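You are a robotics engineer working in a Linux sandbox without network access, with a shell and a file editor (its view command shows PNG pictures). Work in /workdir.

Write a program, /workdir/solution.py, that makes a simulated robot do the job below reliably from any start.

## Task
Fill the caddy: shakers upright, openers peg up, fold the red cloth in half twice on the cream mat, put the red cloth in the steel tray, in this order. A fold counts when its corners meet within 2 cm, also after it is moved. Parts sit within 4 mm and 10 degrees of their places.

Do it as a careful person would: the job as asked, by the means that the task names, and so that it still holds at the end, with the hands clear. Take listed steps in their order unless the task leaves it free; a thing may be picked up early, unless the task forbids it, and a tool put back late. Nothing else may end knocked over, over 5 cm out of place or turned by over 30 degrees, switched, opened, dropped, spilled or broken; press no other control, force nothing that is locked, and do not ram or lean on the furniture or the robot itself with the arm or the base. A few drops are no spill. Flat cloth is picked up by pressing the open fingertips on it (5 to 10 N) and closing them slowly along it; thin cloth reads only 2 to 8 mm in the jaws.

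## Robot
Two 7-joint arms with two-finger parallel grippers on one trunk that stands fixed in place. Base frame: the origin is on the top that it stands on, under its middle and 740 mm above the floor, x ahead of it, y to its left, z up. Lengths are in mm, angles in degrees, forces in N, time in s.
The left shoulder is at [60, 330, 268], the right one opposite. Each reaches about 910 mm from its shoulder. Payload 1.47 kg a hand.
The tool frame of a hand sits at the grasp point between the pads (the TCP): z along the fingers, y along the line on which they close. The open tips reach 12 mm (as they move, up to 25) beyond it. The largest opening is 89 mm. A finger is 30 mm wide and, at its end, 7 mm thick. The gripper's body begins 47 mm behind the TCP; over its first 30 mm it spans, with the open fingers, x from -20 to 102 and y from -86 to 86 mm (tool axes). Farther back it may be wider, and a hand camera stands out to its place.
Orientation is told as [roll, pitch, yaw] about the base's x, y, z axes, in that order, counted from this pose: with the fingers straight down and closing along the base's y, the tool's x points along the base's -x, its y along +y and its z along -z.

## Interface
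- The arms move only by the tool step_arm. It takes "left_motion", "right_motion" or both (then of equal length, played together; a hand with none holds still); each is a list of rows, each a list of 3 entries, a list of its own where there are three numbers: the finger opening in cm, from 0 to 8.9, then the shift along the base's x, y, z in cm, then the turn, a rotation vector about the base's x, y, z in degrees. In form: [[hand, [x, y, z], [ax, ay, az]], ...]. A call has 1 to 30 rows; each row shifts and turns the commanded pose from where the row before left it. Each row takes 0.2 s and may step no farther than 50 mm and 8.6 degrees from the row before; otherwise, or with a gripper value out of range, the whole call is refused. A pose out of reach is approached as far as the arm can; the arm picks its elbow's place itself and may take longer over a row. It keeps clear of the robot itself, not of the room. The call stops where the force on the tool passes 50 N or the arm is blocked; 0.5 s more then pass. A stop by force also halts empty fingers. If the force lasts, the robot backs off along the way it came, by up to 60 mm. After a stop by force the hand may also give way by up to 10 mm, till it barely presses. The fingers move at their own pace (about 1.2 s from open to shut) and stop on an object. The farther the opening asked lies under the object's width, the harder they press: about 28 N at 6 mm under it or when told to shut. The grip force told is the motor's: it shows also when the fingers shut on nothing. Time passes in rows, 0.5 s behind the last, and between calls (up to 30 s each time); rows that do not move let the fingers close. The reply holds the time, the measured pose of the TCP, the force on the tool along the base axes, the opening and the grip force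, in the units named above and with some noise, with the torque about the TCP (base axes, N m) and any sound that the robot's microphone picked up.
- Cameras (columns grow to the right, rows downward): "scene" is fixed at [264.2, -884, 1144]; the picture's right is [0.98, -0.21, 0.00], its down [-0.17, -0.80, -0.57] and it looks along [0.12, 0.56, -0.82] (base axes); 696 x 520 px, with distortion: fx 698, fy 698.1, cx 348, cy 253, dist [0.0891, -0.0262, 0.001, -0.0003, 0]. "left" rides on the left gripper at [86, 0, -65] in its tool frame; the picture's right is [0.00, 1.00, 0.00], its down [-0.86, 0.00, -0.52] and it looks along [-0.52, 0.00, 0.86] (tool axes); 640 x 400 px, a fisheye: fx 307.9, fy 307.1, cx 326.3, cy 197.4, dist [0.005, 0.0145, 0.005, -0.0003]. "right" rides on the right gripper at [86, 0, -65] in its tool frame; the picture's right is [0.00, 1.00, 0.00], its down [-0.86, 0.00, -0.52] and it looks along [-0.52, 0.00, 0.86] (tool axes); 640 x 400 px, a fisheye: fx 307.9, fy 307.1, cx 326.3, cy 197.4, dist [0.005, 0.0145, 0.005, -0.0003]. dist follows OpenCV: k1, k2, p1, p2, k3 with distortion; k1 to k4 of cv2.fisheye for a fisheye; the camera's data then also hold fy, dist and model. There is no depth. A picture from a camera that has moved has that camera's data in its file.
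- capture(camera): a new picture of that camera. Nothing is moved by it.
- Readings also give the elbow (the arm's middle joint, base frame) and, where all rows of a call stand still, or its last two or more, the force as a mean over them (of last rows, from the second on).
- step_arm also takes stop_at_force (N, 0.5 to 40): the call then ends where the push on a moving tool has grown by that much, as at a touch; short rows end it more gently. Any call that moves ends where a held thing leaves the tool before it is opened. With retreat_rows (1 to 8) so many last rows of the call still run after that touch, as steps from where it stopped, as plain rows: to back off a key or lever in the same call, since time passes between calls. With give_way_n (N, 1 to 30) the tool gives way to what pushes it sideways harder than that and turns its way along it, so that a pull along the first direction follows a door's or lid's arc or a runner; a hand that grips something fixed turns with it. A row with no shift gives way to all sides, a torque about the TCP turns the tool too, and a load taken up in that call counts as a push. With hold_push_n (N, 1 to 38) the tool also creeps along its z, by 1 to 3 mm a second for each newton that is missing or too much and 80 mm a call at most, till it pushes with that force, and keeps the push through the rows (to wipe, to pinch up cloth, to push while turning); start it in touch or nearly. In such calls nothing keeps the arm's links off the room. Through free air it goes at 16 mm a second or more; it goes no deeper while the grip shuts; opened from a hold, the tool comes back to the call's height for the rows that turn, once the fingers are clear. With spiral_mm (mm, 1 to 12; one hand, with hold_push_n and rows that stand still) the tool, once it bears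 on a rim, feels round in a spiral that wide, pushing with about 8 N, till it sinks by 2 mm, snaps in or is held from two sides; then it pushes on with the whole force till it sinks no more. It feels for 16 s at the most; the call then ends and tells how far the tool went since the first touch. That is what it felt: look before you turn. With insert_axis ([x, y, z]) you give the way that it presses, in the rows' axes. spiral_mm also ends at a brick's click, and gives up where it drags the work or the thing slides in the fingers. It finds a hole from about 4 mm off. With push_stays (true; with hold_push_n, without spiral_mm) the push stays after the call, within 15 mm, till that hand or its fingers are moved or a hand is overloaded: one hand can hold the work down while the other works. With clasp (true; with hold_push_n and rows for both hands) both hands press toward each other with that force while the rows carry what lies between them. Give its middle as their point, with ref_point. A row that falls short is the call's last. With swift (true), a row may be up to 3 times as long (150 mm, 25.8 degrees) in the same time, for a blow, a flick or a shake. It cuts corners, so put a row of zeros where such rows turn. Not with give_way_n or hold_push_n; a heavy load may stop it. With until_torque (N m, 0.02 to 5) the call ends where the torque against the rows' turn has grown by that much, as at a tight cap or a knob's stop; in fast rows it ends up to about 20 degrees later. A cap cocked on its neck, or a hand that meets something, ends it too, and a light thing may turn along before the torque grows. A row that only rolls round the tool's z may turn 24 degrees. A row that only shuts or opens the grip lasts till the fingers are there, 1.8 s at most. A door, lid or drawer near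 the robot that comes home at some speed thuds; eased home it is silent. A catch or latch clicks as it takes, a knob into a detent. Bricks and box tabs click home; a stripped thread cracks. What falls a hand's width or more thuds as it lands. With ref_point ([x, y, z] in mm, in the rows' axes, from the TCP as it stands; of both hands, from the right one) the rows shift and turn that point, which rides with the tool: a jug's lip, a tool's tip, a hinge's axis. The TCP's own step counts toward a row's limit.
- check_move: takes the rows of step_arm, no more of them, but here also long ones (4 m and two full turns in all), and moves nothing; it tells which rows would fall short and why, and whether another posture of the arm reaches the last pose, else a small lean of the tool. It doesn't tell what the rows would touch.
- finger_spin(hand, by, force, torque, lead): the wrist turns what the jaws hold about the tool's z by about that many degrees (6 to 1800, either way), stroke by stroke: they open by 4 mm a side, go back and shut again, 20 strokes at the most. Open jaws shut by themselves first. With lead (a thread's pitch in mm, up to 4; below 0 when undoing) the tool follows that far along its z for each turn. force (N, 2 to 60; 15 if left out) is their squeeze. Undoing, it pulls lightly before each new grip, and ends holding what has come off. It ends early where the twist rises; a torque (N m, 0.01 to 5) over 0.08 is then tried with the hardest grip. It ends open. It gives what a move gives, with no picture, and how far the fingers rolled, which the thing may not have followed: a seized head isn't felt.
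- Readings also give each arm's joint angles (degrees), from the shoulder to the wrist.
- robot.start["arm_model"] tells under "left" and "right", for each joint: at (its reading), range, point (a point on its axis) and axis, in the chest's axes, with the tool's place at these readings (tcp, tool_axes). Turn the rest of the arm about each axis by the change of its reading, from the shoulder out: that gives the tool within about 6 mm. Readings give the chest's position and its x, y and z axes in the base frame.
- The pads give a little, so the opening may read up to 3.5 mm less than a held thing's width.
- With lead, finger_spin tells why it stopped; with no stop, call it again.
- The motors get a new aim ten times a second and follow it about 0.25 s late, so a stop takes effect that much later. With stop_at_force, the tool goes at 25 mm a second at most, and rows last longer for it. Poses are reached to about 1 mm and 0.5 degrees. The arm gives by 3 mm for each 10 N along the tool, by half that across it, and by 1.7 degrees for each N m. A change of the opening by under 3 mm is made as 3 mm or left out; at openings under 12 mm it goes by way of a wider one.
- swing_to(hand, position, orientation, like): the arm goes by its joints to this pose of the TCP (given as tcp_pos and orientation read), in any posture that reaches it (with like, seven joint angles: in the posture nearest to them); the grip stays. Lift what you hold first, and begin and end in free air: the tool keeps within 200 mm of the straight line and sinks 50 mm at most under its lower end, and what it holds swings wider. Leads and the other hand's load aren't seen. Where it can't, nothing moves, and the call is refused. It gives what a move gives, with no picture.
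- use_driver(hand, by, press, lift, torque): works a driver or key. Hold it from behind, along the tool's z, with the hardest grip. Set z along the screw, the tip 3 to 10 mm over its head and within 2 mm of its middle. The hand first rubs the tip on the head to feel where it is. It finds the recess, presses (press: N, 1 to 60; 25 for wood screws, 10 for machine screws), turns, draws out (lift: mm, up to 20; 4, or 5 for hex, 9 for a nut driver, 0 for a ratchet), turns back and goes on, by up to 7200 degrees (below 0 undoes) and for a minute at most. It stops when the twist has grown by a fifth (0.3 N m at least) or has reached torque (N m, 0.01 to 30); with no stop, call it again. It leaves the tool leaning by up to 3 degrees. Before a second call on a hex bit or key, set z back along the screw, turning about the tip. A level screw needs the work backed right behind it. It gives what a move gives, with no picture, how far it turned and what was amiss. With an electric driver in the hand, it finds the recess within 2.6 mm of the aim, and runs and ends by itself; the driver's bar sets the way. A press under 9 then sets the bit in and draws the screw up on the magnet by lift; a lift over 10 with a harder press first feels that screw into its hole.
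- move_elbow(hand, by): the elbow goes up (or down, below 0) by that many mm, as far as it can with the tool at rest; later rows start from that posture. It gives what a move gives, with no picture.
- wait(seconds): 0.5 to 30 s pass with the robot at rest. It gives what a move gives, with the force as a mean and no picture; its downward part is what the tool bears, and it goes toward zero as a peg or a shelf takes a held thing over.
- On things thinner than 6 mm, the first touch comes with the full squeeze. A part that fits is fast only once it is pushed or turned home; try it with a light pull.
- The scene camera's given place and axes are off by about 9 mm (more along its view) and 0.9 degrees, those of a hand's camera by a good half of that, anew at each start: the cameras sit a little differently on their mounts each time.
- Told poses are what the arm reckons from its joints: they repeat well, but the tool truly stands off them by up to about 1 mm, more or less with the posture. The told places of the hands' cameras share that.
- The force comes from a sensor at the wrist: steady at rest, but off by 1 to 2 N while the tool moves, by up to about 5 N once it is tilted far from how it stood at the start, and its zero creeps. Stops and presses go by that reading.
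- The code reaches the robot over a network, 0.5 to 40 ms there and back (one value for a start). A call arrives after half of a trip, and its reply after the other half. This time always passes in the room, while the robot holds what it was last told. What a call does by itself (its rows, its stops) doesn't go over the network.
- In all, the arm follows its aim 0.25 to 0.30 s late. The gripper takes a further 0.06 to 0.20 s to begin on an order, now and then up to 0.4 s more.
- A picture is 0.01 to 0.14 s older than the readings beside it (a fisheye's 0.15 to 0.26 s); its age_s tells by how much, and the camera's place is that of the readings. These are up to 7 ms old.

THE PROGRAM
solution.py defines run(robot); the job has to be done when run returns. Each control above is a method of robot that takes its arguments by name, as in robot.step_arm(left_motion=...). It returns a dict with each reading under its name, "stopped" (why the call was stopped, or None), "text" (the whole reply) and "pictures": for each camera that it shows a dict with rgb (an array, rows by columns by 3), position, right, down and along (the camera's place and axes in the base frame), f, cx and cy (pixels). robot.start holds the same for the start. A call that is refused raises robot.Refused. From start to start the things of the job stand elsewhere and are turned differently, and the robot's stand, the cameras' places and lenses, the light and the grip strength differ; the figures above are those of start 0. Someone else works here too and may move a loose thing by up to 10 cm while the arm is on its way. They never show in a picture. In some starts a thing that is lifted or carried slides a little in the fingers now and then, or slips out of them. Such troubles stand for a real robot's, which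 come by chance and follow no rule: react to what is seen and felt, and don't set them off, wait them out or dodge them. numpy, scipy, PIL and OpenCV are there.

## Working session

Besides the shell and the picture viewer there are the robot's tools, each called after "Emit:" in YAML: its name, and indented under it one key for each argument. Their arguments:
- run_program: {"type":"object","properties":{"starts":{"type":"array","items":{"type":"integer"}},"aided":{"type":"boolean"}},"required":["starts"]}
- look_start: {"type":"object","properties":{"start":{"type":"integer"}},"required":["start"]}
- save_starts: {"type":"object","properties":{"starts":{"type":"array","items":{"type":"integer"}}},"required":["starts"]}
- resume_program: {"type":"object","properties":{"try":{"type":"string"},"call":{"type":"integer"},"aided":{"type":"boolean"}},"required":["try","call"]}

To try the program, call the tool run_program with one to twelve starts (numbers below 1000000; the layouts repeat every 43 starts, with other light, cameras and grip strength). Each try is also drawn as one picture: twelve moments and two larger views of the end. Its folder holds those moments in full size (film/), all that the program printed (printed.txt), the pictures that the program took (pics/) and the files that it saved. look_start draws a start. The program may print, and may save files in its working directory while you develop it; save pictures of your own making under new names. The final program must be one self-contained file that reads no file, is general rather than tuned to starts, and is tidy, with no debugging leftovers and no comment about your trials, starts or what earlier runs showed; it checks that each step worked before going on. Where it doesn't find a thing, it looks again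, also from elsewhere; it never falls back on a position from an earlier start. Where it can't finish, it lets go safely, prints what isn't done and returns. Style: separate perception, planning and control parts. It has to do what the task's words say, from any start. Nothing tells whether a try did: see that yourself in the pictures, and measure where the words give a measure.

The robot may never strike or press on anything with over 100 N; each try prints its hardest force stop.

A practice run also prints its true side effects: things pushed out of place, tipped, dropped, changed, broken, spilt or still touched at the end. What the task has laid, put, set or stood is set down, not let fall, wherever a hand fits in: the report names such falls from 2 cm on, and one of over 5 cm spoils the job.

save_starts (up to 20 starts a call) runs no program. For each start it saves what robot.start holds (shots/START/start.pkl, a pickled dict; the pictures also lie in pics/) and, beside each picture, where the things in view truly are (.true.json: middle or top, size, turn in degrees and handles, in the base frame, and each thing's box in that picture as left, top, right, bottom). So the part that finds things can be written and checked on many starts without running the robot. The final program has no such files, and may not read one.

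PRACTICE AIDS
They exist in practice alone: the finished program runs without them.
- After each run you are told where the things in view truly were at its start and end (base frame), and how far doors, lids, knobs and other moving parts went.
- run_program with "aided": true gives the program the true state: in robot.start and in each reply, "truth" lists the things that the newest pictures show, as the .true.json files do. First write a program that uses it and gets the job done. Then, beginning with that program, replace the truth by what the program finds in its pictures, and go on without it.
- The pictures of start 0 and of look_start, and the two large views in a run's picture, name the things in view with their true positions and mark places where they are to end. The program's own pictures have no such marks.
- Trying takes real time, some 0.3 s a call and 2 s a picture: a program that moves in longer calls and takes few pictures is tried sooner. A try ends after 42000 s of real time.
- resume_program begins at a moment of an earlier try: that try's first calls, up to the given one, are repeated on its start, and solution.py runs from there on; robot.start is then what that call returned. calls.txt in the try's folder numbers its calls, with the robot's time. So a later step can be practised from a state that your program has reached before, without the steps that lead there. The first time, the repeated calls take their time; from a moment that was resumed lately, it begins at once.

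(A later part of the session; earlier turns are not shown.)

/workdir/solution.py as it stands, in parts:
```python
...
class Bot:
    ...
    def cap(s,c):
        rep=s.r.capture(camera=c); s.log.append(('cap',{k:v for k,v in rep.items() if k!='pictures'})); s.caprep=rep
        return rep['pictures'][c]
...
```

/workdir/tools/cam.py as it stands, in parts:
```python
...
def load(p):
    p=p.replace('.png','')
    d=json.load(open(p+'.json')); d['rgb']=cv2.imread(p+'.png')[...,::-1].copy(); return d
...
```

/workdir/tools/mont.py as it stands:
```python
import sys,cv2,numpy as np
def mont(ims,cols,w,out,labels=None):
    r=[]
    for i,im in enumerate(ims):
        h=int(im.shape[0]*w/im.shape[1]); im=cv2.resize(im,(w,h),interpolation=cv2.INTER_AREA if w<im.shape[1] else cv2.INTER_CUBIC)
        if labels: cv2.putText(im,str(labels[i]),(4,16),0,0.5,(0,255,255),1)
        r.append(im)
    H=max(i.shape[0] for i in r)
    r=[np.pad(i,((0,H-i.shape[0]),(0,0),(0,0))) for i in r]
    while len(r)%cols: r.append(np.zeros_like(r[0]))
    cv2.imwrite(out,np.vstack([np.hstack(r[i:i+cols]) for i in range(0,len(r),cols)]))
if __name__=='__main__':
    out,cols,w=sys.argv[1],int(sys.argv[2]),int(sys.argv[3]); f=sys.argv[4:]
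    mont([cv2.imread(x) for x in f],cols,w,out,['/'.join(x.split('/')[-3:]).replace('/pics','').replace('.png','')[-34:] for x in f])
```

View /workdir/start0/pics/000_scene.png

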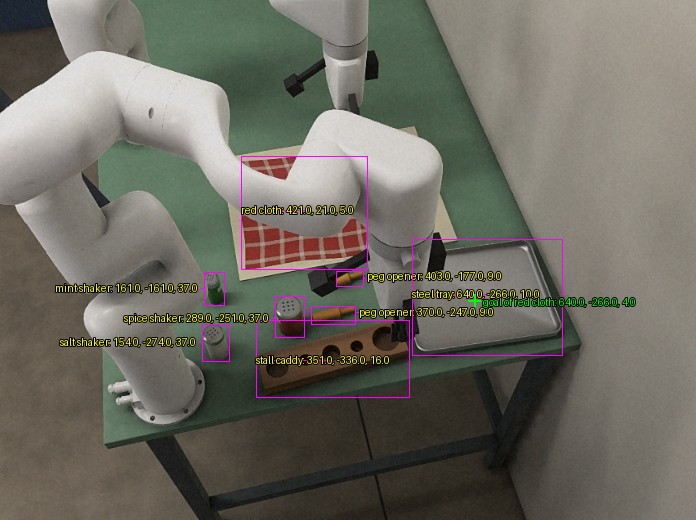

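```bash
cd /workdir; ls runs/005_start0/pics; python3 tools/mont.py view/m1.png 2 640 runs/005_start0/pics/003_right.png runs/005_start0/pics/006_right.png runs/005_start0/pics/009_right.png runs/005_start0/pics/030_right.png; cat shots/0/pics/000_scene.true.json | head -c 3000; python3 -c "
import pickle
d=pickle.load(open('shots/0/start.pkl','rb'))
print(d['arm_model'])
print(d['text'])
"
```

```text
000_left.json
000_left.png
000_right.json
000_right.png
000_scene.json
000_scene.png
003_right.json
003_right.png
006_right.json
006_right.png
007_scene.json
007_scene.png
009_right.json
009_right.png
017_left.json
017_left.png
019_left.json
019_left.png
022_left.json
022_left.png
024_left.json
024_left.png
027_left.json
027_left.png
029_left.json
029_left.png
030_right.json
030_right.png
033_left.json
033_left.png
034_right.json
034_right.png
036_left.json
036_left.png
037_right.json
037_right.png
{"time_s": 0.0, "things": [{"name": "stall caddy", "centre": [351.0, -336.0, 16.0], "size": [260.0, 66.0, 32.0], "yaw": 4.0, "tilt": 0, "foot_top_z": [0.0, 32.0], "box": [256, 320, 409, 397]}, {"name": "salt shaker", "centre": [154.0, -274.0, 37.0], "size": [36.0, 36.0, 74.0], "yaw": -149.0, "tilt": 0, "foot_top_z": [0.0, 74.0], "box": [202, 324, 229, 361]}, {"name": "peg opener", "centre": [370.0, -247.0, 9.0], "size": [20.0, 20.0, 82.0], "yaw": -87.0, "tilt": 90, "foot_top_z": [-4.0, 22.0], "box": [311, 306, 355, 324]}, {"name": "mint shaker", "centre": [161.0, -161.0, 37.0], "size": [29.0, 29.0, 74.0], "yaw": 70.0, "tilt": 0, "foot_top_z": [0.0, 74.0], "box": [204, 272, 224, 305]}, {"name": "peg opener", "centre": [403.0, -177.0, 9.0], "size": [20.0, 20.0, 82.0], "yaw": -82.0, "tilt": 90, "foot_top_z": [-4.0, 22.0], "box": [336, 271, 363, 286]}, {"name": "spice shaker", "centre":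 [289.0, -251.0, 37.0], "size": [46.0, 46.0, 74.0], "yaw": -92.0, "tilt": 0, "foot_top_z": [0.0, 74.0], "box": [275, 296, 304, 337]}, {"name": "red cloth", "centre": [421.0, 21.0, 5.0], "corners": [[605.0, -123.0, 5.0], [611.0, 159.0, 5.0], [228.0, 172.0, 5.0], [223.0, -110.0, 6.0]], "top_z": 7.0, "own_corners": [[228.0, 172.0, 5.0], [223.0, -110.0, 6.0], [605.0, -123.0, 5.0], [611.0, 159.0, 5.0]], "lies_open": 1.0, "box": [241, 156, 367, 269]}, {"name": "cream mat", "top": [429.0, 30.0, 4.0], "size": [320.0, 434.0], "yaw": -90.0}, {"name": "tray", "top": [640.0, -266.0, 4.0], "size": [264.0, 204.0], "yaw": -3.0}, {"name": "steel tray", "centre": [640.0, -266.0, 10.0], "size": [270.0, 210.0, 20.0], "yaw": -3.0, "tilt": 0, "foot_top_z": [0.0, 20.0], "box": [412, 239, 562, 355]}]}{'left': {'at': [27.23, 4.11, 8.17, 112.68, -0.64, 63.22, -144.36], 'range': [[-175.0, 175.0], [-116.0, 118.0], [-175.0, 175.0], [-3.0, 181.0], [-175.0, 175.0], [-95.0, 178.0], [-175.0, 175.0]], 'point': [[60.0, 330.0, 0.0], [60.0, 330.0, 0.0], [78.7, 320.4, 292.3], [121.4, 290.0, 288.6], [398.7, 92.1, 203.6], [398.7, 92.1, 203.6], [460.5, 47.7, 106.7]], 'axis': [[0.0, 0.0, -1.0], [0.4575, 0.8892, 0.0], [-0.0637, 0.0328, -0.9974], [0.5789, 0.8153, -0.0102], [-0.7255, 0.5207, 0.45], [0.583, 0.8125, -0.0003], [-0.0004, 0.0007, 1.0]], 'slides': [False, False, False, False, False, False, False], 'tcp': [460.5, 47.6, -43.1], 'tool_axes': [[-1.0, 0.0003, -0.0004], [0.0003, 1.0, -0.0007], [0.0004, -0.0007, -1.0]]}, 'right': {'at': [-61.23, -25.26, 34.67, 116.23, 14.09, 85.13, 149.59], 'range': [[-175.0, 175.0], [-116.0, 118.0], [-175.0, 175.0], [-3.0, 181.0], [-175.0, 175.0], [-95.0, 178.0], [-175.0, 175.0]], 'point': [[60.0, -330.0, 0.0], [60.0, -330.0, 0.0], [-0.2, -220.4, 265.0], [44.8, -240.2, 283.4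], [354.1, -400.0, 329.3], [354.1, -400.0, 329.3], [419.7, -438.5, 232.3]], 'axis': [[0.0, 0.0, 1.0], [0.8766, 0.4813, 0.0], [-0.2054, 0.3741, 0.9043], [0.4733, 0.8468, -0.2428], [0.8592, -0.5046, -0.0848], [0.5064, 0.8623, -0.0002], [0.0, -0.0003, -1.0]], 'slides': [False, False, False, False, False, False, False], 'tcp': [419.7, -438.6, 82.5], 'tool_axes': [[-1.0, 0.0003, 0.0], [0.0003, 1.0, -0.0003], [0.0, -0.0003, -1.0]]}}
time: 0.0
left_tcp_pos: [460.5, 47.8, 224.9]
left_orientation: [0.0, 0.0, 0.0]
left_wrist_force: [0.0, 0.0, 0.0]
left_moment: [0.0, 0.0, 0.0]
left_width: 88.7
left_finger_force: 0.1
left_joint angles: [27.2, 4.1, 8.2, 112.7, -0.6, 63.2, -144.4]
left_elbow: [121.0, 290.0, 557.0]
right_tcp_pos: [419.8, -438.5, 350.5]
right_orientation: [0.0, 0.0, 0.0]
right_wrist_force: [0.0, 0.0, 0.0]
right_moment: [0.0, 0.0, 0.0]
right_width: 88.7
right_finger_force: 0.0
right_joint angles: [-61.2, -25.3, 34.7, 116.2, 14.1, 85.1, 149.6]
right_elbow: [45.1, -239.9, 551.2]
chest position: [-0.1, 0.2, 267.9]
chest axes: [[1.0, 0.0, 0.0], [0.0, 1.0, 0.0], [0.0, 0.0, 1.0]]
```

View /workdir/view/m1.png

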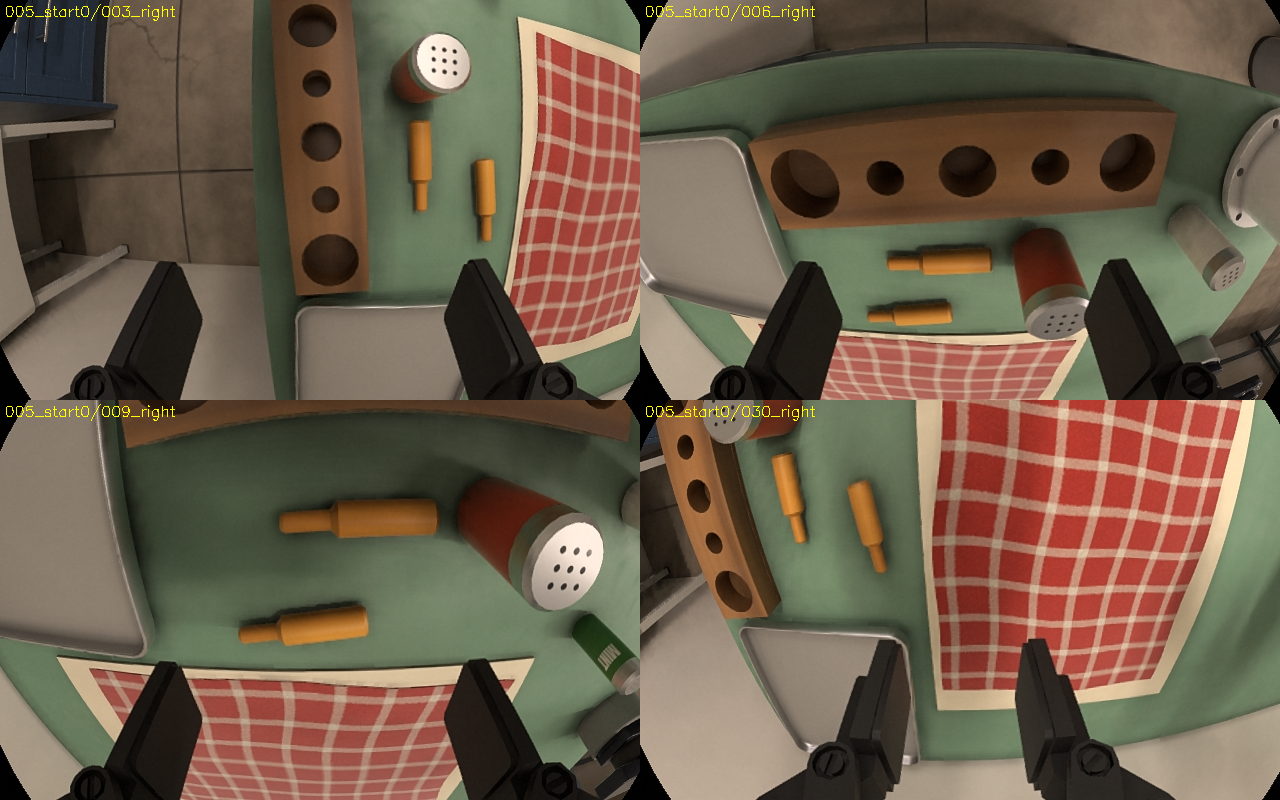

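```bash
cd /workdir; python3 tools/clog.py runs/009_*/out.txt; cat runs/009_start3/out.txt | cut -c1-330 | sed -n 14,45p
```

```text
{'s': 0, 'w2': 50, 'F': 10, 'mode': 'drag', 'z': 35}
   @10 shut[2.9/2.9 g13/6] lift[2.9/2.9 g13/7] REL [-9, 5][-2, 5]
   @35 shut[6.1/3.2 g14/28] T236 B243 T273 B277 @46 shut[4.0 g6] T238 B244 lift0[4.8/3.6 g28/5] T222 B227 lift[4.8/3.6 g27/5] lift:max27 REL [-11, -5][-13, -23][0, 30][-2, 12] max37
   @70 shut[3.6 g27] max37 drag:max25 drag:max25 REL [-16, -17][-10, -5][-6, -3][0, 9] max23
  
{'s': 1, 'w2': 60, 'F': 10, 'mode': 'drag', 'z': 35}
   @10 shut[2.7/2.3 g6/25] lift[2.7/2.3 g6/25] REL [-8, 4][-2, 4]
   @36 shut[8.8/10.1 g25/25] T229 B240 lift0[3.6/5.2 g26/25] T202 B214 lift[3.6/5.2 g26/26] lift:max23 REL [-11, 1][-1, -15][-1, 17][9, 1] max19
   @55 shut[6.7 g18] max20 drag:max13 drag:max15 REL [-11, 4][8, 1][-14, -10][5, -13] max18
  
{'s': 11, 'w2': 50, 'F': 10, 'mode': 'drag', 'z': 70}
   @9 shut[3.0/3.3 g5/3] lift[3.0/3.0 g5/3] REL [-10, 1][-2, 1]
   @33 shut[2.2/4.4 g7/2] T242 B265 lift0[2.2/2.2 g6/22] T230 B263 lift[2.2/2.2 g6/22] lift:max242 REL [-137, -78][-216, 51]
   @55 shut[13.3 g16] T3 B123 drag:max223 raise Refused(got["refused"]) Refused: row 7 steps farther than a row can; nothing moved
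{'s': 15, 'w2': 60, 'F': 10, 'mode': 'drag', 'z': 70}
   @11 shut[2.7/2.7 g12/12] lift[2.7/2.7 g11/11] REL [-9, 2][-2, 1]
   @35 shut[4.7/3.9 g17/7] T228 B233 T272 B273 @47 shut[5.9 g7] T202 B211 lift0[4.3/4.3 g17/28] T180 B189 lift[4.3/4.3 g18/27] lift:max37 REL [-15, -7][-17, -24][-13, 13][-15, -4] max32
   @70 shut[6.2 g8] max31 drag:max39 raise Refused(got["refused"]) Refused: row 7 steps farther than a row can; nothing moved
{'s': 16, 'w2': 60, 'F': 16, 'mode': 'drag', 'z': 70}
   @11 shut[3.2/2.3 g3/26] lift[2.9/2.3 g3/26] REL [-5, 4][-3, 4]
   @36 shut[6.4/10.7 g11/26] T230 B239 lift0[4.3/5.2 g25/25] T208 B226 lift[4.3/5.2 g25/26] lift:max26 REL [-10, -2][-16, -28][8, 29][2, 3] max36
   @60 shut[6.4 g17] max38 drag:max39 raise Refused(got["refused"]) Refused: row 7 steps farther than a row can; nothing moved
{'s': 3, 'w2': 60, 'F': 16, 'mode': 'drag', 'z': 35}
   @9 shut[2.8/2.8 g7/5] lift[2.8/2.8 g7/5] REL [-7, 5][-3, 4]
   @32 shut[9.2/8.8 g25/27] T239 B239 lift0[3.6/4.8 g27/28] T226 B228 lift[3.6/4.8 g27/28] lift:max14 REL [-13, -1][-5, -27][-6, 29][2, 3] max31
   @51 shut[7.2 g12] max30 drag:max29 drag:max26 REL [-19, -6][-1, -22][-8, 18][10, 2] max26
  
{'s': 30, 'w2': 80, 'F': 10, 'mode': 'drag', 'z': 70}
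   @10 shut[2.9/3.2 g5/4] lift[2.9/2.9 g5/3] REL [-8, 4][-3, 3]
   @36 shut[10.4/14.0 g21/24] T216 B218 T244 B246 @45 shut[4.3 g23] T156 B176 lift0[4.0/4.3 g24/24] T131 B153 lift[4.0/4.3 g23/23] lift:max55 REL [-10, 1][-15, -48][9, 35][4, -14] max50
   @63 shut[7.2 g14] max44 drag:max39 raise Refused(got["refused"]) Refused: row 7 steps farther than a row can; nothing moved
{'s': 31, 'w2': 50, 'F': 10, 'mode': 'lift', 'z': 0}
   @10 shut[2.9/3.2 g6/4] lift[2.9/2.9 g5/4] REL [-6, 5][-2, 4]
   @38 shut[8.0/3.2 g26/28] T237 B242 T273 B277 @46 shut[3.5 g7] T238 B243 lift0[2.6/3.5 g10/7] T223 B228 lift[2.6/3.5 g10/7] lift:max41 REL [-9, -8][-11, -15][-3, 34][-5, 27] max42
   @68 shut[12.5 g22] max45 carry[12.5 g21] carry:max141 lay:max214 REL [-71, -137][-71, -178]
  
{'s': 32, 'w2': 60, 'F': 10, 'mode': 'lift', 'z': 0}
   @10 shut[2.8/2.3 g4/27] lift[2.8/2.3 g4/28] REL [-9, 4][-3, 3]
   @34 shut[9.2/4.8 g25/27] T223 B236 lift0[3.2/4.8 g27/27] T205 B219 lift[3.2/4.8 g28/28] lift:max35 REL [-18, 3][-23, -21][-7, 30][-12, 6] max31
   @55 shut[11.5 g27] max31 carry[10.3 g27] carry:max24 lay:max27 REL [-18, -1][-14, -18][-13, 20][-9, 3] max27
  
{'s': 33, 'w2': 60, 'F': 16, 'mode': 'lift', 'z': 0}
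   @11 shut[4.0/2.4 g3/27] lift[2.4/2.4 g28/27] REL [-6, 7][-6, 6]
   @37 shut[12.8/10.0 g27/26] T238 B241 lift0[4.0/4.8 g28/28] T209 B212 lift[4.0/4.8 g28/28] lift:max30 REL [-8, 0][-8, -16][4, 20][4, 4] max23
   @56 shut[10.8 g27] max24 carry[6.4 g21] carry:max20 lay:max46 REL [-1, -4][-6, -13][4, 42][-1, 33] max47
  
{'s': 42, 'w2': 80, 'F': 10, 'mode': 'lift', 'z': 0}
   @11 shut[2.5/2.8 g28/7] lift[2.5/2.8 g28/7] REL [-10, 4][-2, 3]
   @37 shut[3.1/3.9 g28/28] T202 B208 T241 B242 @46 shut[4.5 g22] T160 B175 lift0[3.1/3.9 g28/28] T141 B157 lift[3.1/3.9 g27/28] lift:max39 REL [-15, -1][-13, -4][-11, 25][-9, 22] max32
   @65 shut[8.1 g26] max28 carry[6.4 g23] carry:max34 lay:max33 REL [-21, -16][-13, -16][-15, -2][-7, -2] max33
  
{'s': 8, 'w2': 80, 'F': 10, 'mode': 'drag', 'z': 35}
   @10 shut[3.6/3.2 g3/3] lift[2.3/3.2 g27/2] REL [-8, 5][-4, 4]
   @35 shut[11.6/12.0 g28/27] T216 B218 T245 B251 @43 shut[4.0 g27] T156 B178 lift0[3.6/4.0 g27/27] T134 B157 lift[3.6/4.0 g27/28] lift:max38 REL [-14, -2][-15, -39][7, 29][6, -8] max42
   @61 shut[7.2 g18] max42 drag:max44 drag:max55 REL [-23, -21][-19, -33][-7, -17][-3, -29] max56
  
[32.5] gather (48.8s real) stopped=None l p[529.1, 34.6, 31.2] o[0.3, 0.3, -179.9] F[-0.8, 1.5, 16.1] w14.8 g9.4 | r p[378.0, 38.5, 31.8] o[0.0, -0.4, -0.4] F[2.2, -2.4, 16.6] w15.2 g7.6
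[34.3] shut (34.9s real) stopped=None l p[528.6, 34.2, 31.2] o[0.3, 0.5, 179.9] F[-2.1, 1.5, 15.3] w9.2 g25.7 | r p[378.6, 38.7, 32.7] o[0.0, -0.7, -0.2] F[2.0, -2.6, 18.4] w8.8 g27.0
   TRUTH {'centre': [452.0, 33.0, 7.0], 'corners': [[537.0, -91.0, 20.0], [552.0, 135.0, 19.0], [366.0, 164.0, 7.0], [355.0, -80.0, 5.0]], 'top_z': 26.0, 'own_corners': [[366.0, 164.0, 7.0], [352.0, -75.0, 8.0], [355.0, -80.0, 5.0], [374.0, 159.0, 5.0]], 'lies_open': 0.44}
[36.0] lift0 (25.7s real) stopped=None l p[524.3, 36.4, 59.2] o[-0.3, -0.7, -179.8] F[-2.7, -0.1, 0.2] w3.6 g27.6 | r p[373.7, 36.2, 59.9] o[-0.3, 0.7, -0.1] F[2.7, -0.1, 0.0] w4.8 g28.1
   TRUTH {'centre': [450.0, 33.0, 15.0], 'corners': [[362.0, -78.0, 5.0], [545.0, -72.0, 19.0], [545.0, 130.0, 21.0], [359.0, 151.0, 6.0]], 'top_z': 53.0, 'own_corners': [[359.0, 151.0, 6.0], [359.0, -75.0, 8.0], [362.0, -78.0, 5.0], [370.0, 150.0, 5.0]], 'lies_open': 0.4}
[38.8] lift (38.9s real) stopped=None l p[528.2, 139.7, 180.5] o[-0.1, -0.2, -179.7] F[-2.0, -0.5, 0.1] w3.6 g27.7 | r p[378.7, 144.9, 181.2] o[0.0, 0.2, 0.2] F[1.9, -0.6, -0.6] w4.8 g28.2
   TRUTH {'centre': [456.0, 139.0, 104.0], 'corners': [[370.0, 132.0, 34.0], [549.0, 102.0, 52.0], [544.0, 171.0, 56.0], [359.0, 145.0, 152.0]], 'top_z': 174.0, 'own_corners': [[363.0, 143.0, 34.0], [370.0, 132.0, 34.0], [368.0, 135.0, 30.0], [376.0, 143.0, 29.0]], 'lies_open': 0.09}
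[41.9] lay (44.4s real) stopped=None l p[528.6, -40.7, 39.5] o[-10.2, 0.2, 179.7] F[-2.5, 0.1, 1.6] w3.6 g28.2 | r p[378.8, -36.4, 39.6] o[9.9, -0.2, -0.1] F[2.2, 0.0, 0.2] w4.4 g27.9
[44.7] release (25.3s real) stopped=None l p[528.2, -65.2, 169.8] o[0.1, -0.1, 179.9] F[-0.5, -0.2, 0.0] w40.0 g0.0 | r p[378.2, -60.8, 169.5] o[0.2, 0.3, 0.0] F[0.2, 0.1, 0.3] w39.6 g0.0
   TRUTH {'centre': [456.0, 10.0, 11.0], 'corners': [[539.0, -49.0, 23.0], [551.0, 66.0, 22.0], [365.0, 91.0, 5.0], [367.0, -59.0, 8.0]], 'top_z': 40.0, 'own_corners': [[365.0, 91.0, 5.0], [371.0, 62.0, 5.0], [376.0, 89.0, 5.0], [378.0, 92.0, 5.0]], 'lies_open': 0.27}
[46.8]  (5.0s real) stopped=None l p[400.5, 249.4, 199.6] o[0.4, 0.1, -180.0] F[-0.3, -0.1, 0.0] w40.0 g0.0 | r p[455.8, -53.8, 149.2] o[0.0, 0.2, 0.0] F[0.0, 0.0, 0.1] w60.0 g0.1
[48.1]  (5.9s real) stopped=None r p[454.4, -31.9, 35.4] o[0.0, 0.2, 0.0] F[0.8, -0.2, 0.4] w60.0 g0.1
[51.0] gather (33.5s real) stopped=None r p[457.3, -30.5, 32.5] o[0.4, -0.3, 0.0] F[0.9, 0.2, 9.1] w14.4 g5.0
[56.8] shut (74.1s real) stopped=None r p[457.2, -31.5, 32.7] o[0.4, -0.3, -0.1] F[-0.1, -2.0, 9.9] w7.2 g12.2
   TRUTH {'centre': [458.0, 0.0, 13.0], 'corners': [[524.0, -69.0, 29.0], [547.0, 53.0, 25.0], [377.0, 74.0, 5.0], [390.0, -69.0, 21.0]], 'top_z': 44.0, 'own_corners': [[376.0, 72.0, 8.0], [374.0, 49.0, 5.0], [377.0, 74.0, 5.0], [386.0, 76.0, 7.0]], 'lies_open': 0.22}
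[59.2] drag (29.2s real) stopped=None r p[576.5, -134.1, 55.1] o[-0.4, 0.2, 39.5] F[0.4, -0.1, -0.2] w4.8 g27.8
   TRUTH {'centre': [560.0, -111.0, 22.0], 'corners': [[546.0, -206.0, 30.0], [654.0, -116.0, 46.0], [598.0, -17.0, 23.0], [450.0, -101.0, 5.0]], 'top_z': 62.0, 'own_corners': [[449.0, -105.0, 7.0], [462.0, -123.0, 5.0], [450.0, -101.0, 5.0], [458.0, -94.0, 7.0]], 'lies_open': 0.21}
[62.0] drag (36.6s real) stopped=None r p[628.9, -325.6, 45.3] o[0.3, 0.0, 0.0] F[0.2, -0.5, 0.3] w4.8 g28.6
   TRUTH {'centre': [628.0, -297.0, 16.0], 'corners': [[565.0, -368.0, 26.0], [701.0, -358.0, 36.0], [721.0, -244.0, 22.0], [533.0, -234.0, 5.0]], 'top_z': 53.0, 'own_corners': [[533.0, -234.0, 5.0], [541.0, -251.0, 5.0], [541.0, -229.0, 5.0], [551.0, -227.0, 7.0]], 'lies_open': 0.22}
[65.2] release (18.7s real) stopped=None r p[629.4, -286.7, 215.0] o[0.1, 0.0, -0.1] F[0.1, 0.2, 0.1] w59.6 g0.1
   TRUTH {'centre': [628.0, -300.0, 14.0], 'corners': [[710.0, -361.0, 27.0], [721.0, -243.0, 22.0], [533.0, -230.0, 5.0], [538.0, -358.0, 19.0]], 'top_z': 47.0, 'own_corners': [[533.0, -230.0, 5.0], [541.0, -248.0, 5.0], [542.0, -226.0, 5.0], [552.0, -224.0, 6.0]], 'lies_open': 0.25}
```

```bash
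cd /workdir; cat > /tmp/a.py <<'E'
import sys,re,ast,numpy as np,glob
for f in sorted(glob.glob('runs/009_*/out.txt')):
    L=open(f).read().split('\n'); print(L[0])
    n=0
    for i,l in enumerate(L):
        if re.match(r'\[.*?\] lift ',l) and 'TRUTH' in L[i+1]:
            p=ast.literal_eval(re.search(r'r p(\[.*?\])',l)[1])
            c=np.array(ast.literal_eval(L[i+1].split('TRUTH')[1].strip())['own_corners'])
            print('  hang',(c-[p[0],p[1],0]).astype(int).tolist())
            p=ast.literal_eval(re.search(r'r p(\[.*?\])',L[i+2])[1])
            c=np.array(ast.literal_eval(L[i+4].split('TRUTH')[1].strip())['own_corners'])
            print('  laid',(c-[p[0],p[1],0]).astype(int).tolist())
E
python3 /tmp/a.py; ls runs/009_start3/pics | tr '\n' ' '
```

```text
{'s': 0, 'w2': 50, 'F': 10, 'mode': 'drag', 'z': 35}
  hang [[-13, 6, 44], [-16, -20, 44], [-8, -10, 32], [-5, -4, 31]]
  laid [[-13, 129, 7], [-13, 99, 5], [0, 122, 5], [-2, 134, 5]]
{'s': 1, 'w2': 60, 'F': 10, 'mode': 'drag', 'z': 35}
  hang [[-12, -4, 33], [-15, -17, 42], [-13, -15, 30], [-1, -4, 29]]
  laid [[-10, 128, 7], [-9, 111, 5], [-8, 126, 5], [0, 127, 6]]
{'s': 11, 'w2': 50, 'F': 10, 'mode': 'drag', 'z': 70}
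  hang [[-28, 20, 35], [-8, -2, 31], [186, -87, 5], [74, 77, 1]]
  laid [[-22, 127, 5], [-7, 123, 5], [208, 72, 5], [114, 205, 6]]
{'s': 15, 'w2': 60, 'F': 10, 'mode': 'drag', 'z': 70}
  hang [[-39, -3, 57], [-25, -19, 58], [-10, -16, 38], [-23, -6, 46]]
  laid [[-37, 107, 5], [-24, 94, 5], [-7, 118, 5], [-22, 114, 5]]
{'s': 16, 'w2': 60, 'F': 16, 'mode': 'drag', 'z': 70}
  hang [[-13, 8, 32], [-14, -7, 45], [-5, -4, 26], [-1, 5, 26]]
  laid [[-12, 128, 8], [-20, 99, 5], [-4, 127, 5], [-2, 130, 6]]
{'s': 3, 'w2': 60, 'F': 16, 'mode': 'drag', 'z': 35}
  hang [[-15, -1, 34], [-8, -12, 34], [-10, -9, 30], [-2, -1, 29]]
  laid [[-13, 127, 5], [-7, 98, 5], [-2, 125, 5], [0, 128, 5]]
{'s': 30, 'w2': 80, 'F': 10, 'mode': 'drag', 'z': 70}
  hang [[-31, 21, 77], [-26, -33, 81], [-23, -23, 56], [-11, 0, 68]]
  laid [[-27, 93, 8], [-36, 58, 5], [-21, 106, 5], [-17, 92, 7]]
{'s': 31, 'w2': 50, 'F': 10, 'mode': 'lift', 'z': 0}
  hang [[-22, 23, 40], [-14, -14, 48], [-7, -14, 37], [-17, 23, 35]]
  laid [[-14, 120, 6], [-11, 86, 5], [0, 101, 5], [-5, 128, 5]]
{'s': 32, 'w2': 60, 'F': 10, 'mode': 'lift', 'z': 0}
  hang [[-16, -4, 36], [-18, -27, 53], [3, -7, 34], [-5, -3, 31]]
  laid [[-7, 127, 5], [0, 97, 5], [22, 118, 5], [10, 124, 5]]
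{'s': 33, 'w2': 60, 'F': 16, 'mode': 'lift', 'z': 0}
  hang [[-17, 10, 36], [-22, -15, 44], [-14, 1, 36], [-7, 8, 33]]
  laid [[-14, 129, 8], [-18, 109, 5], [-10, 125, 5], [-6, 129, 7]]
{'s': 42, 'w2': 80, 'F': 10, 'mode': 'lift', 'z': 0}
  hang [[-35, 8, 78], [-24, -21, 80], [-13, -14, 55], [-15, 0, 70]]
  laid [[-30, 92, 6], [-19, 67, 5], [-6, 71, 5], [-15, 93, 10]]
{'s': 8, 'w2': 80, 'F': 10, 'mode': 'drag', 'z': 35}
  hang [[-29, 19, 77], [-33, -14, 84], [-20, 5, 55], [-9, 4, 68]]
  laid [[-20, 94, 5], [-27, 65, 5], [-12, 104, 5], [-6, 96, 7]]
000_left.json 000_left.png 000_right.json 000_right.png 000_scene.json 000_scene.png 012_left.json 012_left.png 013_right.json 013_right.png 021_right.json 021_right.png 023_right.json 023_right.png 026_right.json 026_right.png 030_left.json 030_left.png 031_right.json 031_right.png 038_right.json 038_right.png 040_scene.json 040_scene.png 041_right.json 041_right.png 043_right.json 043_right.png 046_right.json 046_right.png 047_scene.json 047_scene.png 
```

```bash
cd /workdir; P=runs/009_start3/pics; python3 tools/mont.py view/m1.png 3 640 $P/012_left.png $P/013_right.png $P/021_right.png $P/023_right.png $P/026_right.png $P/030_left.png $P/031_right.png $P/043_right.png $P/046_right.png
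```

```text
(no output)
```

View /workdir/view/m1.png

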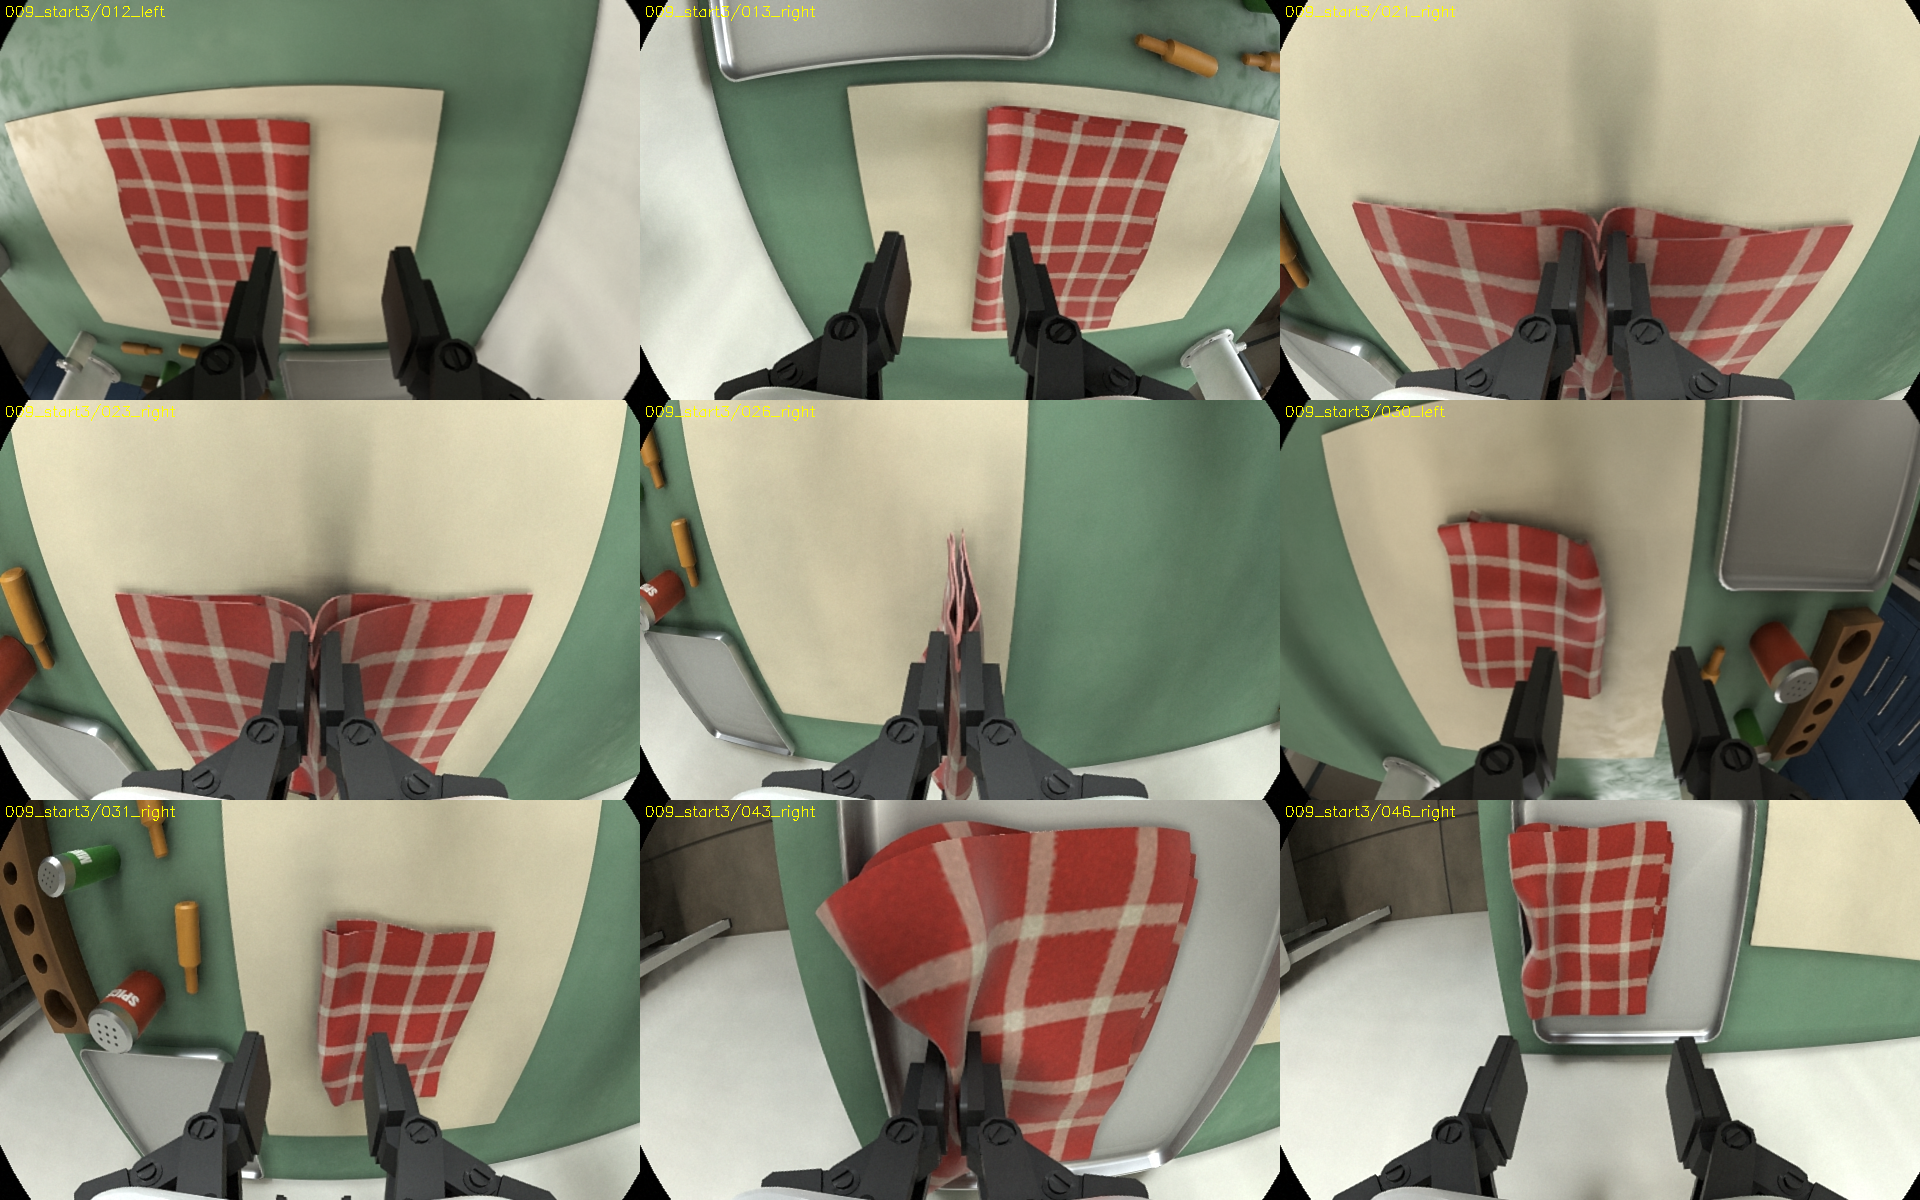

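```bash
cd /workdir; cat > /tmp/a.py <<'E'
import json,numpy as np
for s in range(0,60,2):
    for c in ['scene','right','left']:
        t=[t for t in json.load(open(f'shots/{s}/pics/000_{c}.true.json'))['things'] if t['name']=='red cloth']
        if t: break
    c=np.array(t[0]['own_corners'])[:,:2]
    u=(c[2]-c[1]+c[3]-c[0]); u/=np.linalg.norm(u); v=np.array([-u[1],u[0]])
    print(s,np.round((c-c.mean(0))@np.array([u,v]).T).astype(int).tolist(), np.round(np.array(t[0]['centre'][:2])-c.mean(0)))
E
python3 /tmp/a.py; python3 -c "import mujoco" 
```

```text
0 [[-194, 141], [-189, -141], [193, -141], [190, 141]] [ 4. -4.]
2 [[-194, 141], [-189, -141], [193, -141], [189, 141]] [ 4. -4.]
4 [[-194, 141], [-189, -141], [194, -141], [190, 141]] [6. 1.]
6 [[-194, 141], [-189, -141], [194, -141], [189, 141]] [ 4. -3.]
8 [[-194, 141], [-189, -141], [194, -141], [190, 141]] [ 4. -3.]
10 [[-193, 141], [-189, -141], [193, -141], [189, 141]] [5. 0.]
12 [[-194, 141], [-189, -141], [194, -141], [189, 141]] [6. 1.]
14 [[-194, 141], [-189, -141], [194, -141], [190, 141]] [ 4. -3.]
16 [[-194, 141], [-189, -141], [194, -141], [189, 141]] [ 4. -3.]
18 [[-194, 141], [-189, -141], [194, -141], [189, 141]] [ 4. -3.]
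20 [[-193, 141], [-189, -141], [193, -141], [190, 141]] [6. 1.]
22 [[-194, 141], [-189, -141], [193, -141], [189, 141]] [ 4. -3.]
24 [[-194, 141], [-189, -141], [194, -141], [189, 141]] [5. 0.]
26 [[-194, 141], [-190, -141], [194, -141], [190, 141]] [5. 0.]
28 [[-193, 141], [-190, -141], [194, -141], [189, 141]] [5. 1.]
30 [[-194, 141], [-189, -141], [194, -141], [189, 141]] [ 4. -3.]
32 [[-193, 141], [-190, -141], [193, -141], [190, 141]] [ 4. -3.]
34 [[-194, 141], [-189, -141], [194, -141], [190, 141]] [5. 0.]
36 [[-194, 141], [-189, -141], [194, -141], [189, 141]] [5. 0.]
38 [[-194, 141], [-190, -141], [194, -141], [190, 141]] [ 4. -3.]
40 [[-194, 141], [-189, -141], [194, -141], [190, 141]] [5. 1.]
42 [[-194, 141], [-189, -141], [194, -141], [190, 141]] [ 4. -3.]
44 [[-194, 141], [-189, -141], [194, -141], [190, 141]] [ 4. -3.]
46 [[-194, 141], [-189, -141], [194, -141], [190, 141]] [ 4. -3.]
48 [[-194, 142], [-189, -142], [194, -141], [190, 141]] [ 4. -3.]
50 [[-194, 141], [-189, -141], [194, -141], [189, 141]] [5. 0.]
52 [[-194, 141], [-189, -141], [193, -141], [189, 141]] [6. 0.]
54 [[-194, 141], [-189, -141], [194, -141], [189, 141]] [ 4. -3.]
56 [[-194, 141], [-189, -141], [193, -141], [190, 141]] [5. 1.]
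58 [[-194, 141], [-189, -141], [194, -141], [189, 141]] [ 4. -3.]
```

```bash
mkdir -p /workdir/src /workdir/dev && cd /workdir && cat > src/00_head.py <<'E'
"""Fill the caddy, fold the red cloth twice on the mat and put it in the tray.

Lengths are in mm, angles in degrees, forces in N; places are in the base frame.
"""
import itertools
from dataclasses import dataclass, replace

import cv2
import numpy as np
from scipy import ndimage
from scipy.optimize import least_squares, minimize
from scipy.spatial.transform import Rotation

UP = np.array([0.0, 0.0, 1.0])


class Failure(Exception):
    """A step of the job did not work."""
E
cat > src/10_geometry.py <<'E'


# ---------------------------------------------------------------- geometry

def heading(angle):
    """Level unit vector at an angle from the base's x."""
    return np.array([np.cos(np.radians(angle)), np.sin(np.radians(angle)), 0.0])


def bearing(vector):
    return np.degrees(np.arctan2(vector[1], vector[0]))


def unit(vector):
    return vector / np.linalg.norm(vector, axis=-1, keepdims=True)


def level(point, z):
    """The point moved to height z."""
    return np.array([point[0], point[1], z], float)


def wrap(angle):
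    return (angle + 180.0) % 360.0 - 180.0


@dataclass(frozen=True)
class Pose:
    """A pose of the tool. With a positive tilt the camera's side of the hand is raised."""
    point: np.ndarray
    yaw: float
    tilt: float = 0.0
    roll: float = 0.0

    @property
    def axes(self):
        turn = Rotation.from_euler("xyz", [self.roll, self.tilt, self.yaw], degrees=True)
        return turn.as_matrix() @ np.diag([-1.0, 1.0, -1.0])

    def moved(self, shift):
        return replace(self, point=self.point + shift)

    def at_height(self, z):
        return replace(self, point=level(self.point, z))

    def carrying(self, tool_point, place):
        """The same orientation, with a point of the tool frame at the given place."""
        return replace(self, point=place - self.axes @ tool_point)

    def to_base(self, tool_points):
        return tool_points @ self.axes.T + self.point

    def to_tool(self, points):
        return (points - self.point) @ self.axes

    def towards(self, other, share):
        ends = [(p.point, p.yaw, p.tilt, p.roll) for p in (self, other)]
        return Pose(*(a + share * (b - a) for a, b in zip(*ends)))

    def turn_to(self, other):
        return Rotation.from_matrix(other.axes @ self.axes.T).as_rotvec(degrees=True)
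E
cat > dev/rig0.py <<'E'

SHOULDER={'left':np.array([60.,330,268]),'right':np.array([60.,-330,268])}
def azimuth(side,pose):
    wrist=pose.to_base(np.array([0,0,-247.]))
    return bearing(wrist-SHOULDER[side])
def wound(side,pose):
    az=azimuth(side,pose)
    return replace(pose,yaw=az+(pose.yaw-az)%360)
class Rig:
    def __init__(s,robot):
        s.robot=robot; s.state=robot.start; s.opening={h:min(89.,s.state[h+'_width']) for h in SHOULDER}
    def pose(s,h):
        roll,tilt,yaw=s.state[h+'_orientation']; p=Pose(np.array(s.state[h+'_tcp_pos'],float),yaw,tilt,roll)
        j7=s.state[h+'_joint angles'][6]; exp=azimuth(h,p)+180+(j7 if h=='left' else -j7)
        return replace(p,yaw=exp+wrap(yaw-exp))
    def rows(s,paths,step,turn):
        chains={h:[s.pose(h)]+[wound(h,p) for p in ps] for h,ps in paths.items()}
        rows={h:[] for h in paths}
        for i in range(len(next(iter(paths.values())))):
            n=1
            for c in chains.values():
                a,b=c[i],c[i+1]
                n=max(n,np.linalg.norm(b.point-a.point)/step,np.hypot(b.tilt-a.tilt,abs(b.yaw-a.yaw)+abs(b.roll-a.roll))/turn)
            n=int(np.ceil(n))
            for h,c in chains.items():
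                ps=[c[i].towards(c[i+1],k/n) for k in range(n+1)]
                rows[h]+=[[s.opening[h]/10,((b.point-a.point)/10).tolist(),a.turn_to(b).tolist()] for a,b in zip(ps,ps[1:])]
        return rows
    def move(s,paths,opening=None,step=48.,turn=8.4,still=0,**kw):
        if opening is not None:
            for h in paths: s.opening[h]=opening
        rows=s.rows(paths,step,turn)
        for h in rows: rows[h]+=[[s.opening[h]/10,[0,0,0],[0,0,0]]]*still
        for i in range(0,len(next(iter(rows.values()))),30):
            s.state=s.robot.step_arm(**{h+'_motion':r[i:i+30] for h,r in rows.items()},**kw)
            if s.state['stopped']: break
        for h in paths:
            p=s.pose(h); print('     err',h,np.round(p.point-paths[h][-1].point,1),np.round(p.turn_to(paths[h][-1]),1))
    def check(s,h,ps):
        return s.robot.check_move(**{h+'_motion':s.rows({h:ps},1000,45)[h]})
CAM=np.array([86.,0,-65])
def eye(place,yaw,tilt=31.): return Pose(np.zeros(3),yaw,tilt).carrying(CAM,np.array(place,float))
E
cat > dev/spy.py <<'E'


import sys, time, pickle, traceback
class Spy:
    """Development only: logs every call and keeps the truth away from the program."""
    def __init__(s, robot):
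        s._r=robot; s.start=robot.start; s.Refused=robot.Refused; s.n=0; s.truth=robot.start.get('truth') or []; s.log=[]; s.last=robot.start
    def __getattr__(s, name):
        f=getattr(s._r,name)
        def call(**kw):
            t=time.time(); s.n+=1
            opts={k:(np.round(v,2).tolist() if isinstance(v,(list,float)) else v) for k,v in kw.items() if not k.endswith('_motion')}
            try: r=f(**kw)
            except s.Refused as e:
                print(f'#{s.n} {name} REFUSED {e}'); raise
            s.log.append((s.n,name,kw,{k:v for k,v in r.items() if k!='pictures'}))
            if name=='capture':
                s.truth=r.get('truth') or s.truth; print(f'#{s.n} capture {kw["camera"]}')
                for t in r.get('truth') or []:
                    if t['name']=='red cloth' and SHOW_CLOTH: print('   CLOTH',np.array(t['own_corners']).astype(int).tolist(),'top',t['top_z'])
            elif name=='check_move': print(f'#{s.n} check', {k:v for k,v in r.items() if k not in('pictures','truth')})
            else:
                s.last=r; hs=[h for h in('left','right') if h+'_motion' in kw or kw.get('hand')==h] or ['right']
                rows=len(kw.get(hs[0]+'_motion',[])); note=[l for l in r['text'].split('\n') if l and not l.startswith(('left_','right_','time','chest'))]
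                print(f"#{s.n} [{r['time']:.1f}] {name}{rows or ''} {opts or ''} "+' | '.join(f"{h[0]} p{r[h+'_tcp_pos']} o{r[h+'_orientation']} F{r[h+'_wrist_force']} w{r[h+'_width']} g{r[h+'_finger_force']} j{np.round(r[h+'_joint angles']).astype(int).tolist()}" for h in hs)+f" ({time.time()-t:.0f}s)"+(f" STOP {r['stopped']}" if r['stopped'] else '')+(f" NOTE {note}" if note else ''))
            return r
        return call
SHOW_CLOTH=False
_run=run
def run(robot):
    global SPY
    out=sys.stdout; sys.stdout=open('out.txt','w',buffering=1); SPY=Spy(robot)
    try: _run(SPY)
    except BaseException: traceback.print_exc(file=sys.stdout); traceback.print_exc(file=out)
    finally:
        pickle.dump(SPY.log,open('log.pkl','wb')); sys.stdout.close(); sys.stdout=out
        print(''.join(l for l in open('out.txt') if l.startswith(('Done','Not done','!')))[:600])
E
cat > dev/s1.py <<'E'

def run(robot):
    b=Rig(robot); cap=lambda c='right': robot.capture(camera=c)
    b.move({'left':[Pose(np.array([350.,330,330]),180)],'right':[eye([350,-250,420],180)]},still=2); cap()
    T=list(robot.truth)
    b.move({'right':[eye([300,-250,400],90)]},still=2); cap(); T+=robot.truth
    c=np.array([t for t in T if t['name']=='red cloth'][0]['centre'])
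    b.move({'right':[eye(level(c,240)+[0,-30,0],90)]},still=2); cap()
    b.move({'right':[eye(level(c,380),180)]},still=2); cap()
    b.move({'right':[eye(level(c,240)+[0,30,0],270)]},still=2); cap()
    b.move({'right':[eye([330,-130,400],270)]},still=2); cap(); T+=robot.truth
    things={(t['name'],tuple(np.round(np.array(t['centre'])/30))):t for t in T if 'centre' in t}
    for t in things.values():
        p=np.array(t['centre']); az=bearing(p-SHOULDER['right'])
        if 'caddy' in t['name']:
            yaw=t['yaw']%180; yaw=yaw-180 if yaw>90 else yaw
            b.move({'right':[eye(level(p,220),yaw+90,25)]},still=2); cap()
            b.move({'right':[eye(level(p,220),yaw+180,31)]},still=2); cap()
    for t in things.values():
        p=np.array(t['centre']); az=bearing(p-SHOULDER['right'])
        if 'shaker' in t['name']:
            d=np.linalg.norm((p-SHOULDER['right'])[:2]); print(t['name'],p,'d',round(d))
            ok=None
            for tilt in (0,-15,-30):
                g=Pose(level(p,62),az+180,tilt)
                r=b.check('right',[g.at_height(200),g])
            g=Pose(level(p,140),az+180,0 if d>280 else -20)
            b.move({'right':[b.pose('right').at_height(220),g.at_height(220),g]},still=2); cap()
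        if 'opener' in t['name']:
            g=Pose(level(p,110),t['yaw']+270,0)
            b.move({'right':[b.pose('right').at_height(220),g.at_height(220),g.at_height(130)]},still=2); cap()
    b.move({'right':[b.pose('right').at_height(250),Pose(np.array([400,-60.,250]),180)],'left':[b.pose('left'),Pose(np.array([400,200.,250]),90,60)]},still=2,opening=26); cap('left')
    b.move({'right':[Pose(np.array([400,-60.,250]),90)]},still=2); cap('left')
    b.move({'right':[Pose(np.array([400,-60.,250]),90)]},still=7,opening=89); cap('left')
E
cat src/00_head.py src/10_geometry.py dev/rig0.py dev/s1.py dev/spy.py > solution.py; python3 -c "import solution"
```

```text
(no output)
```

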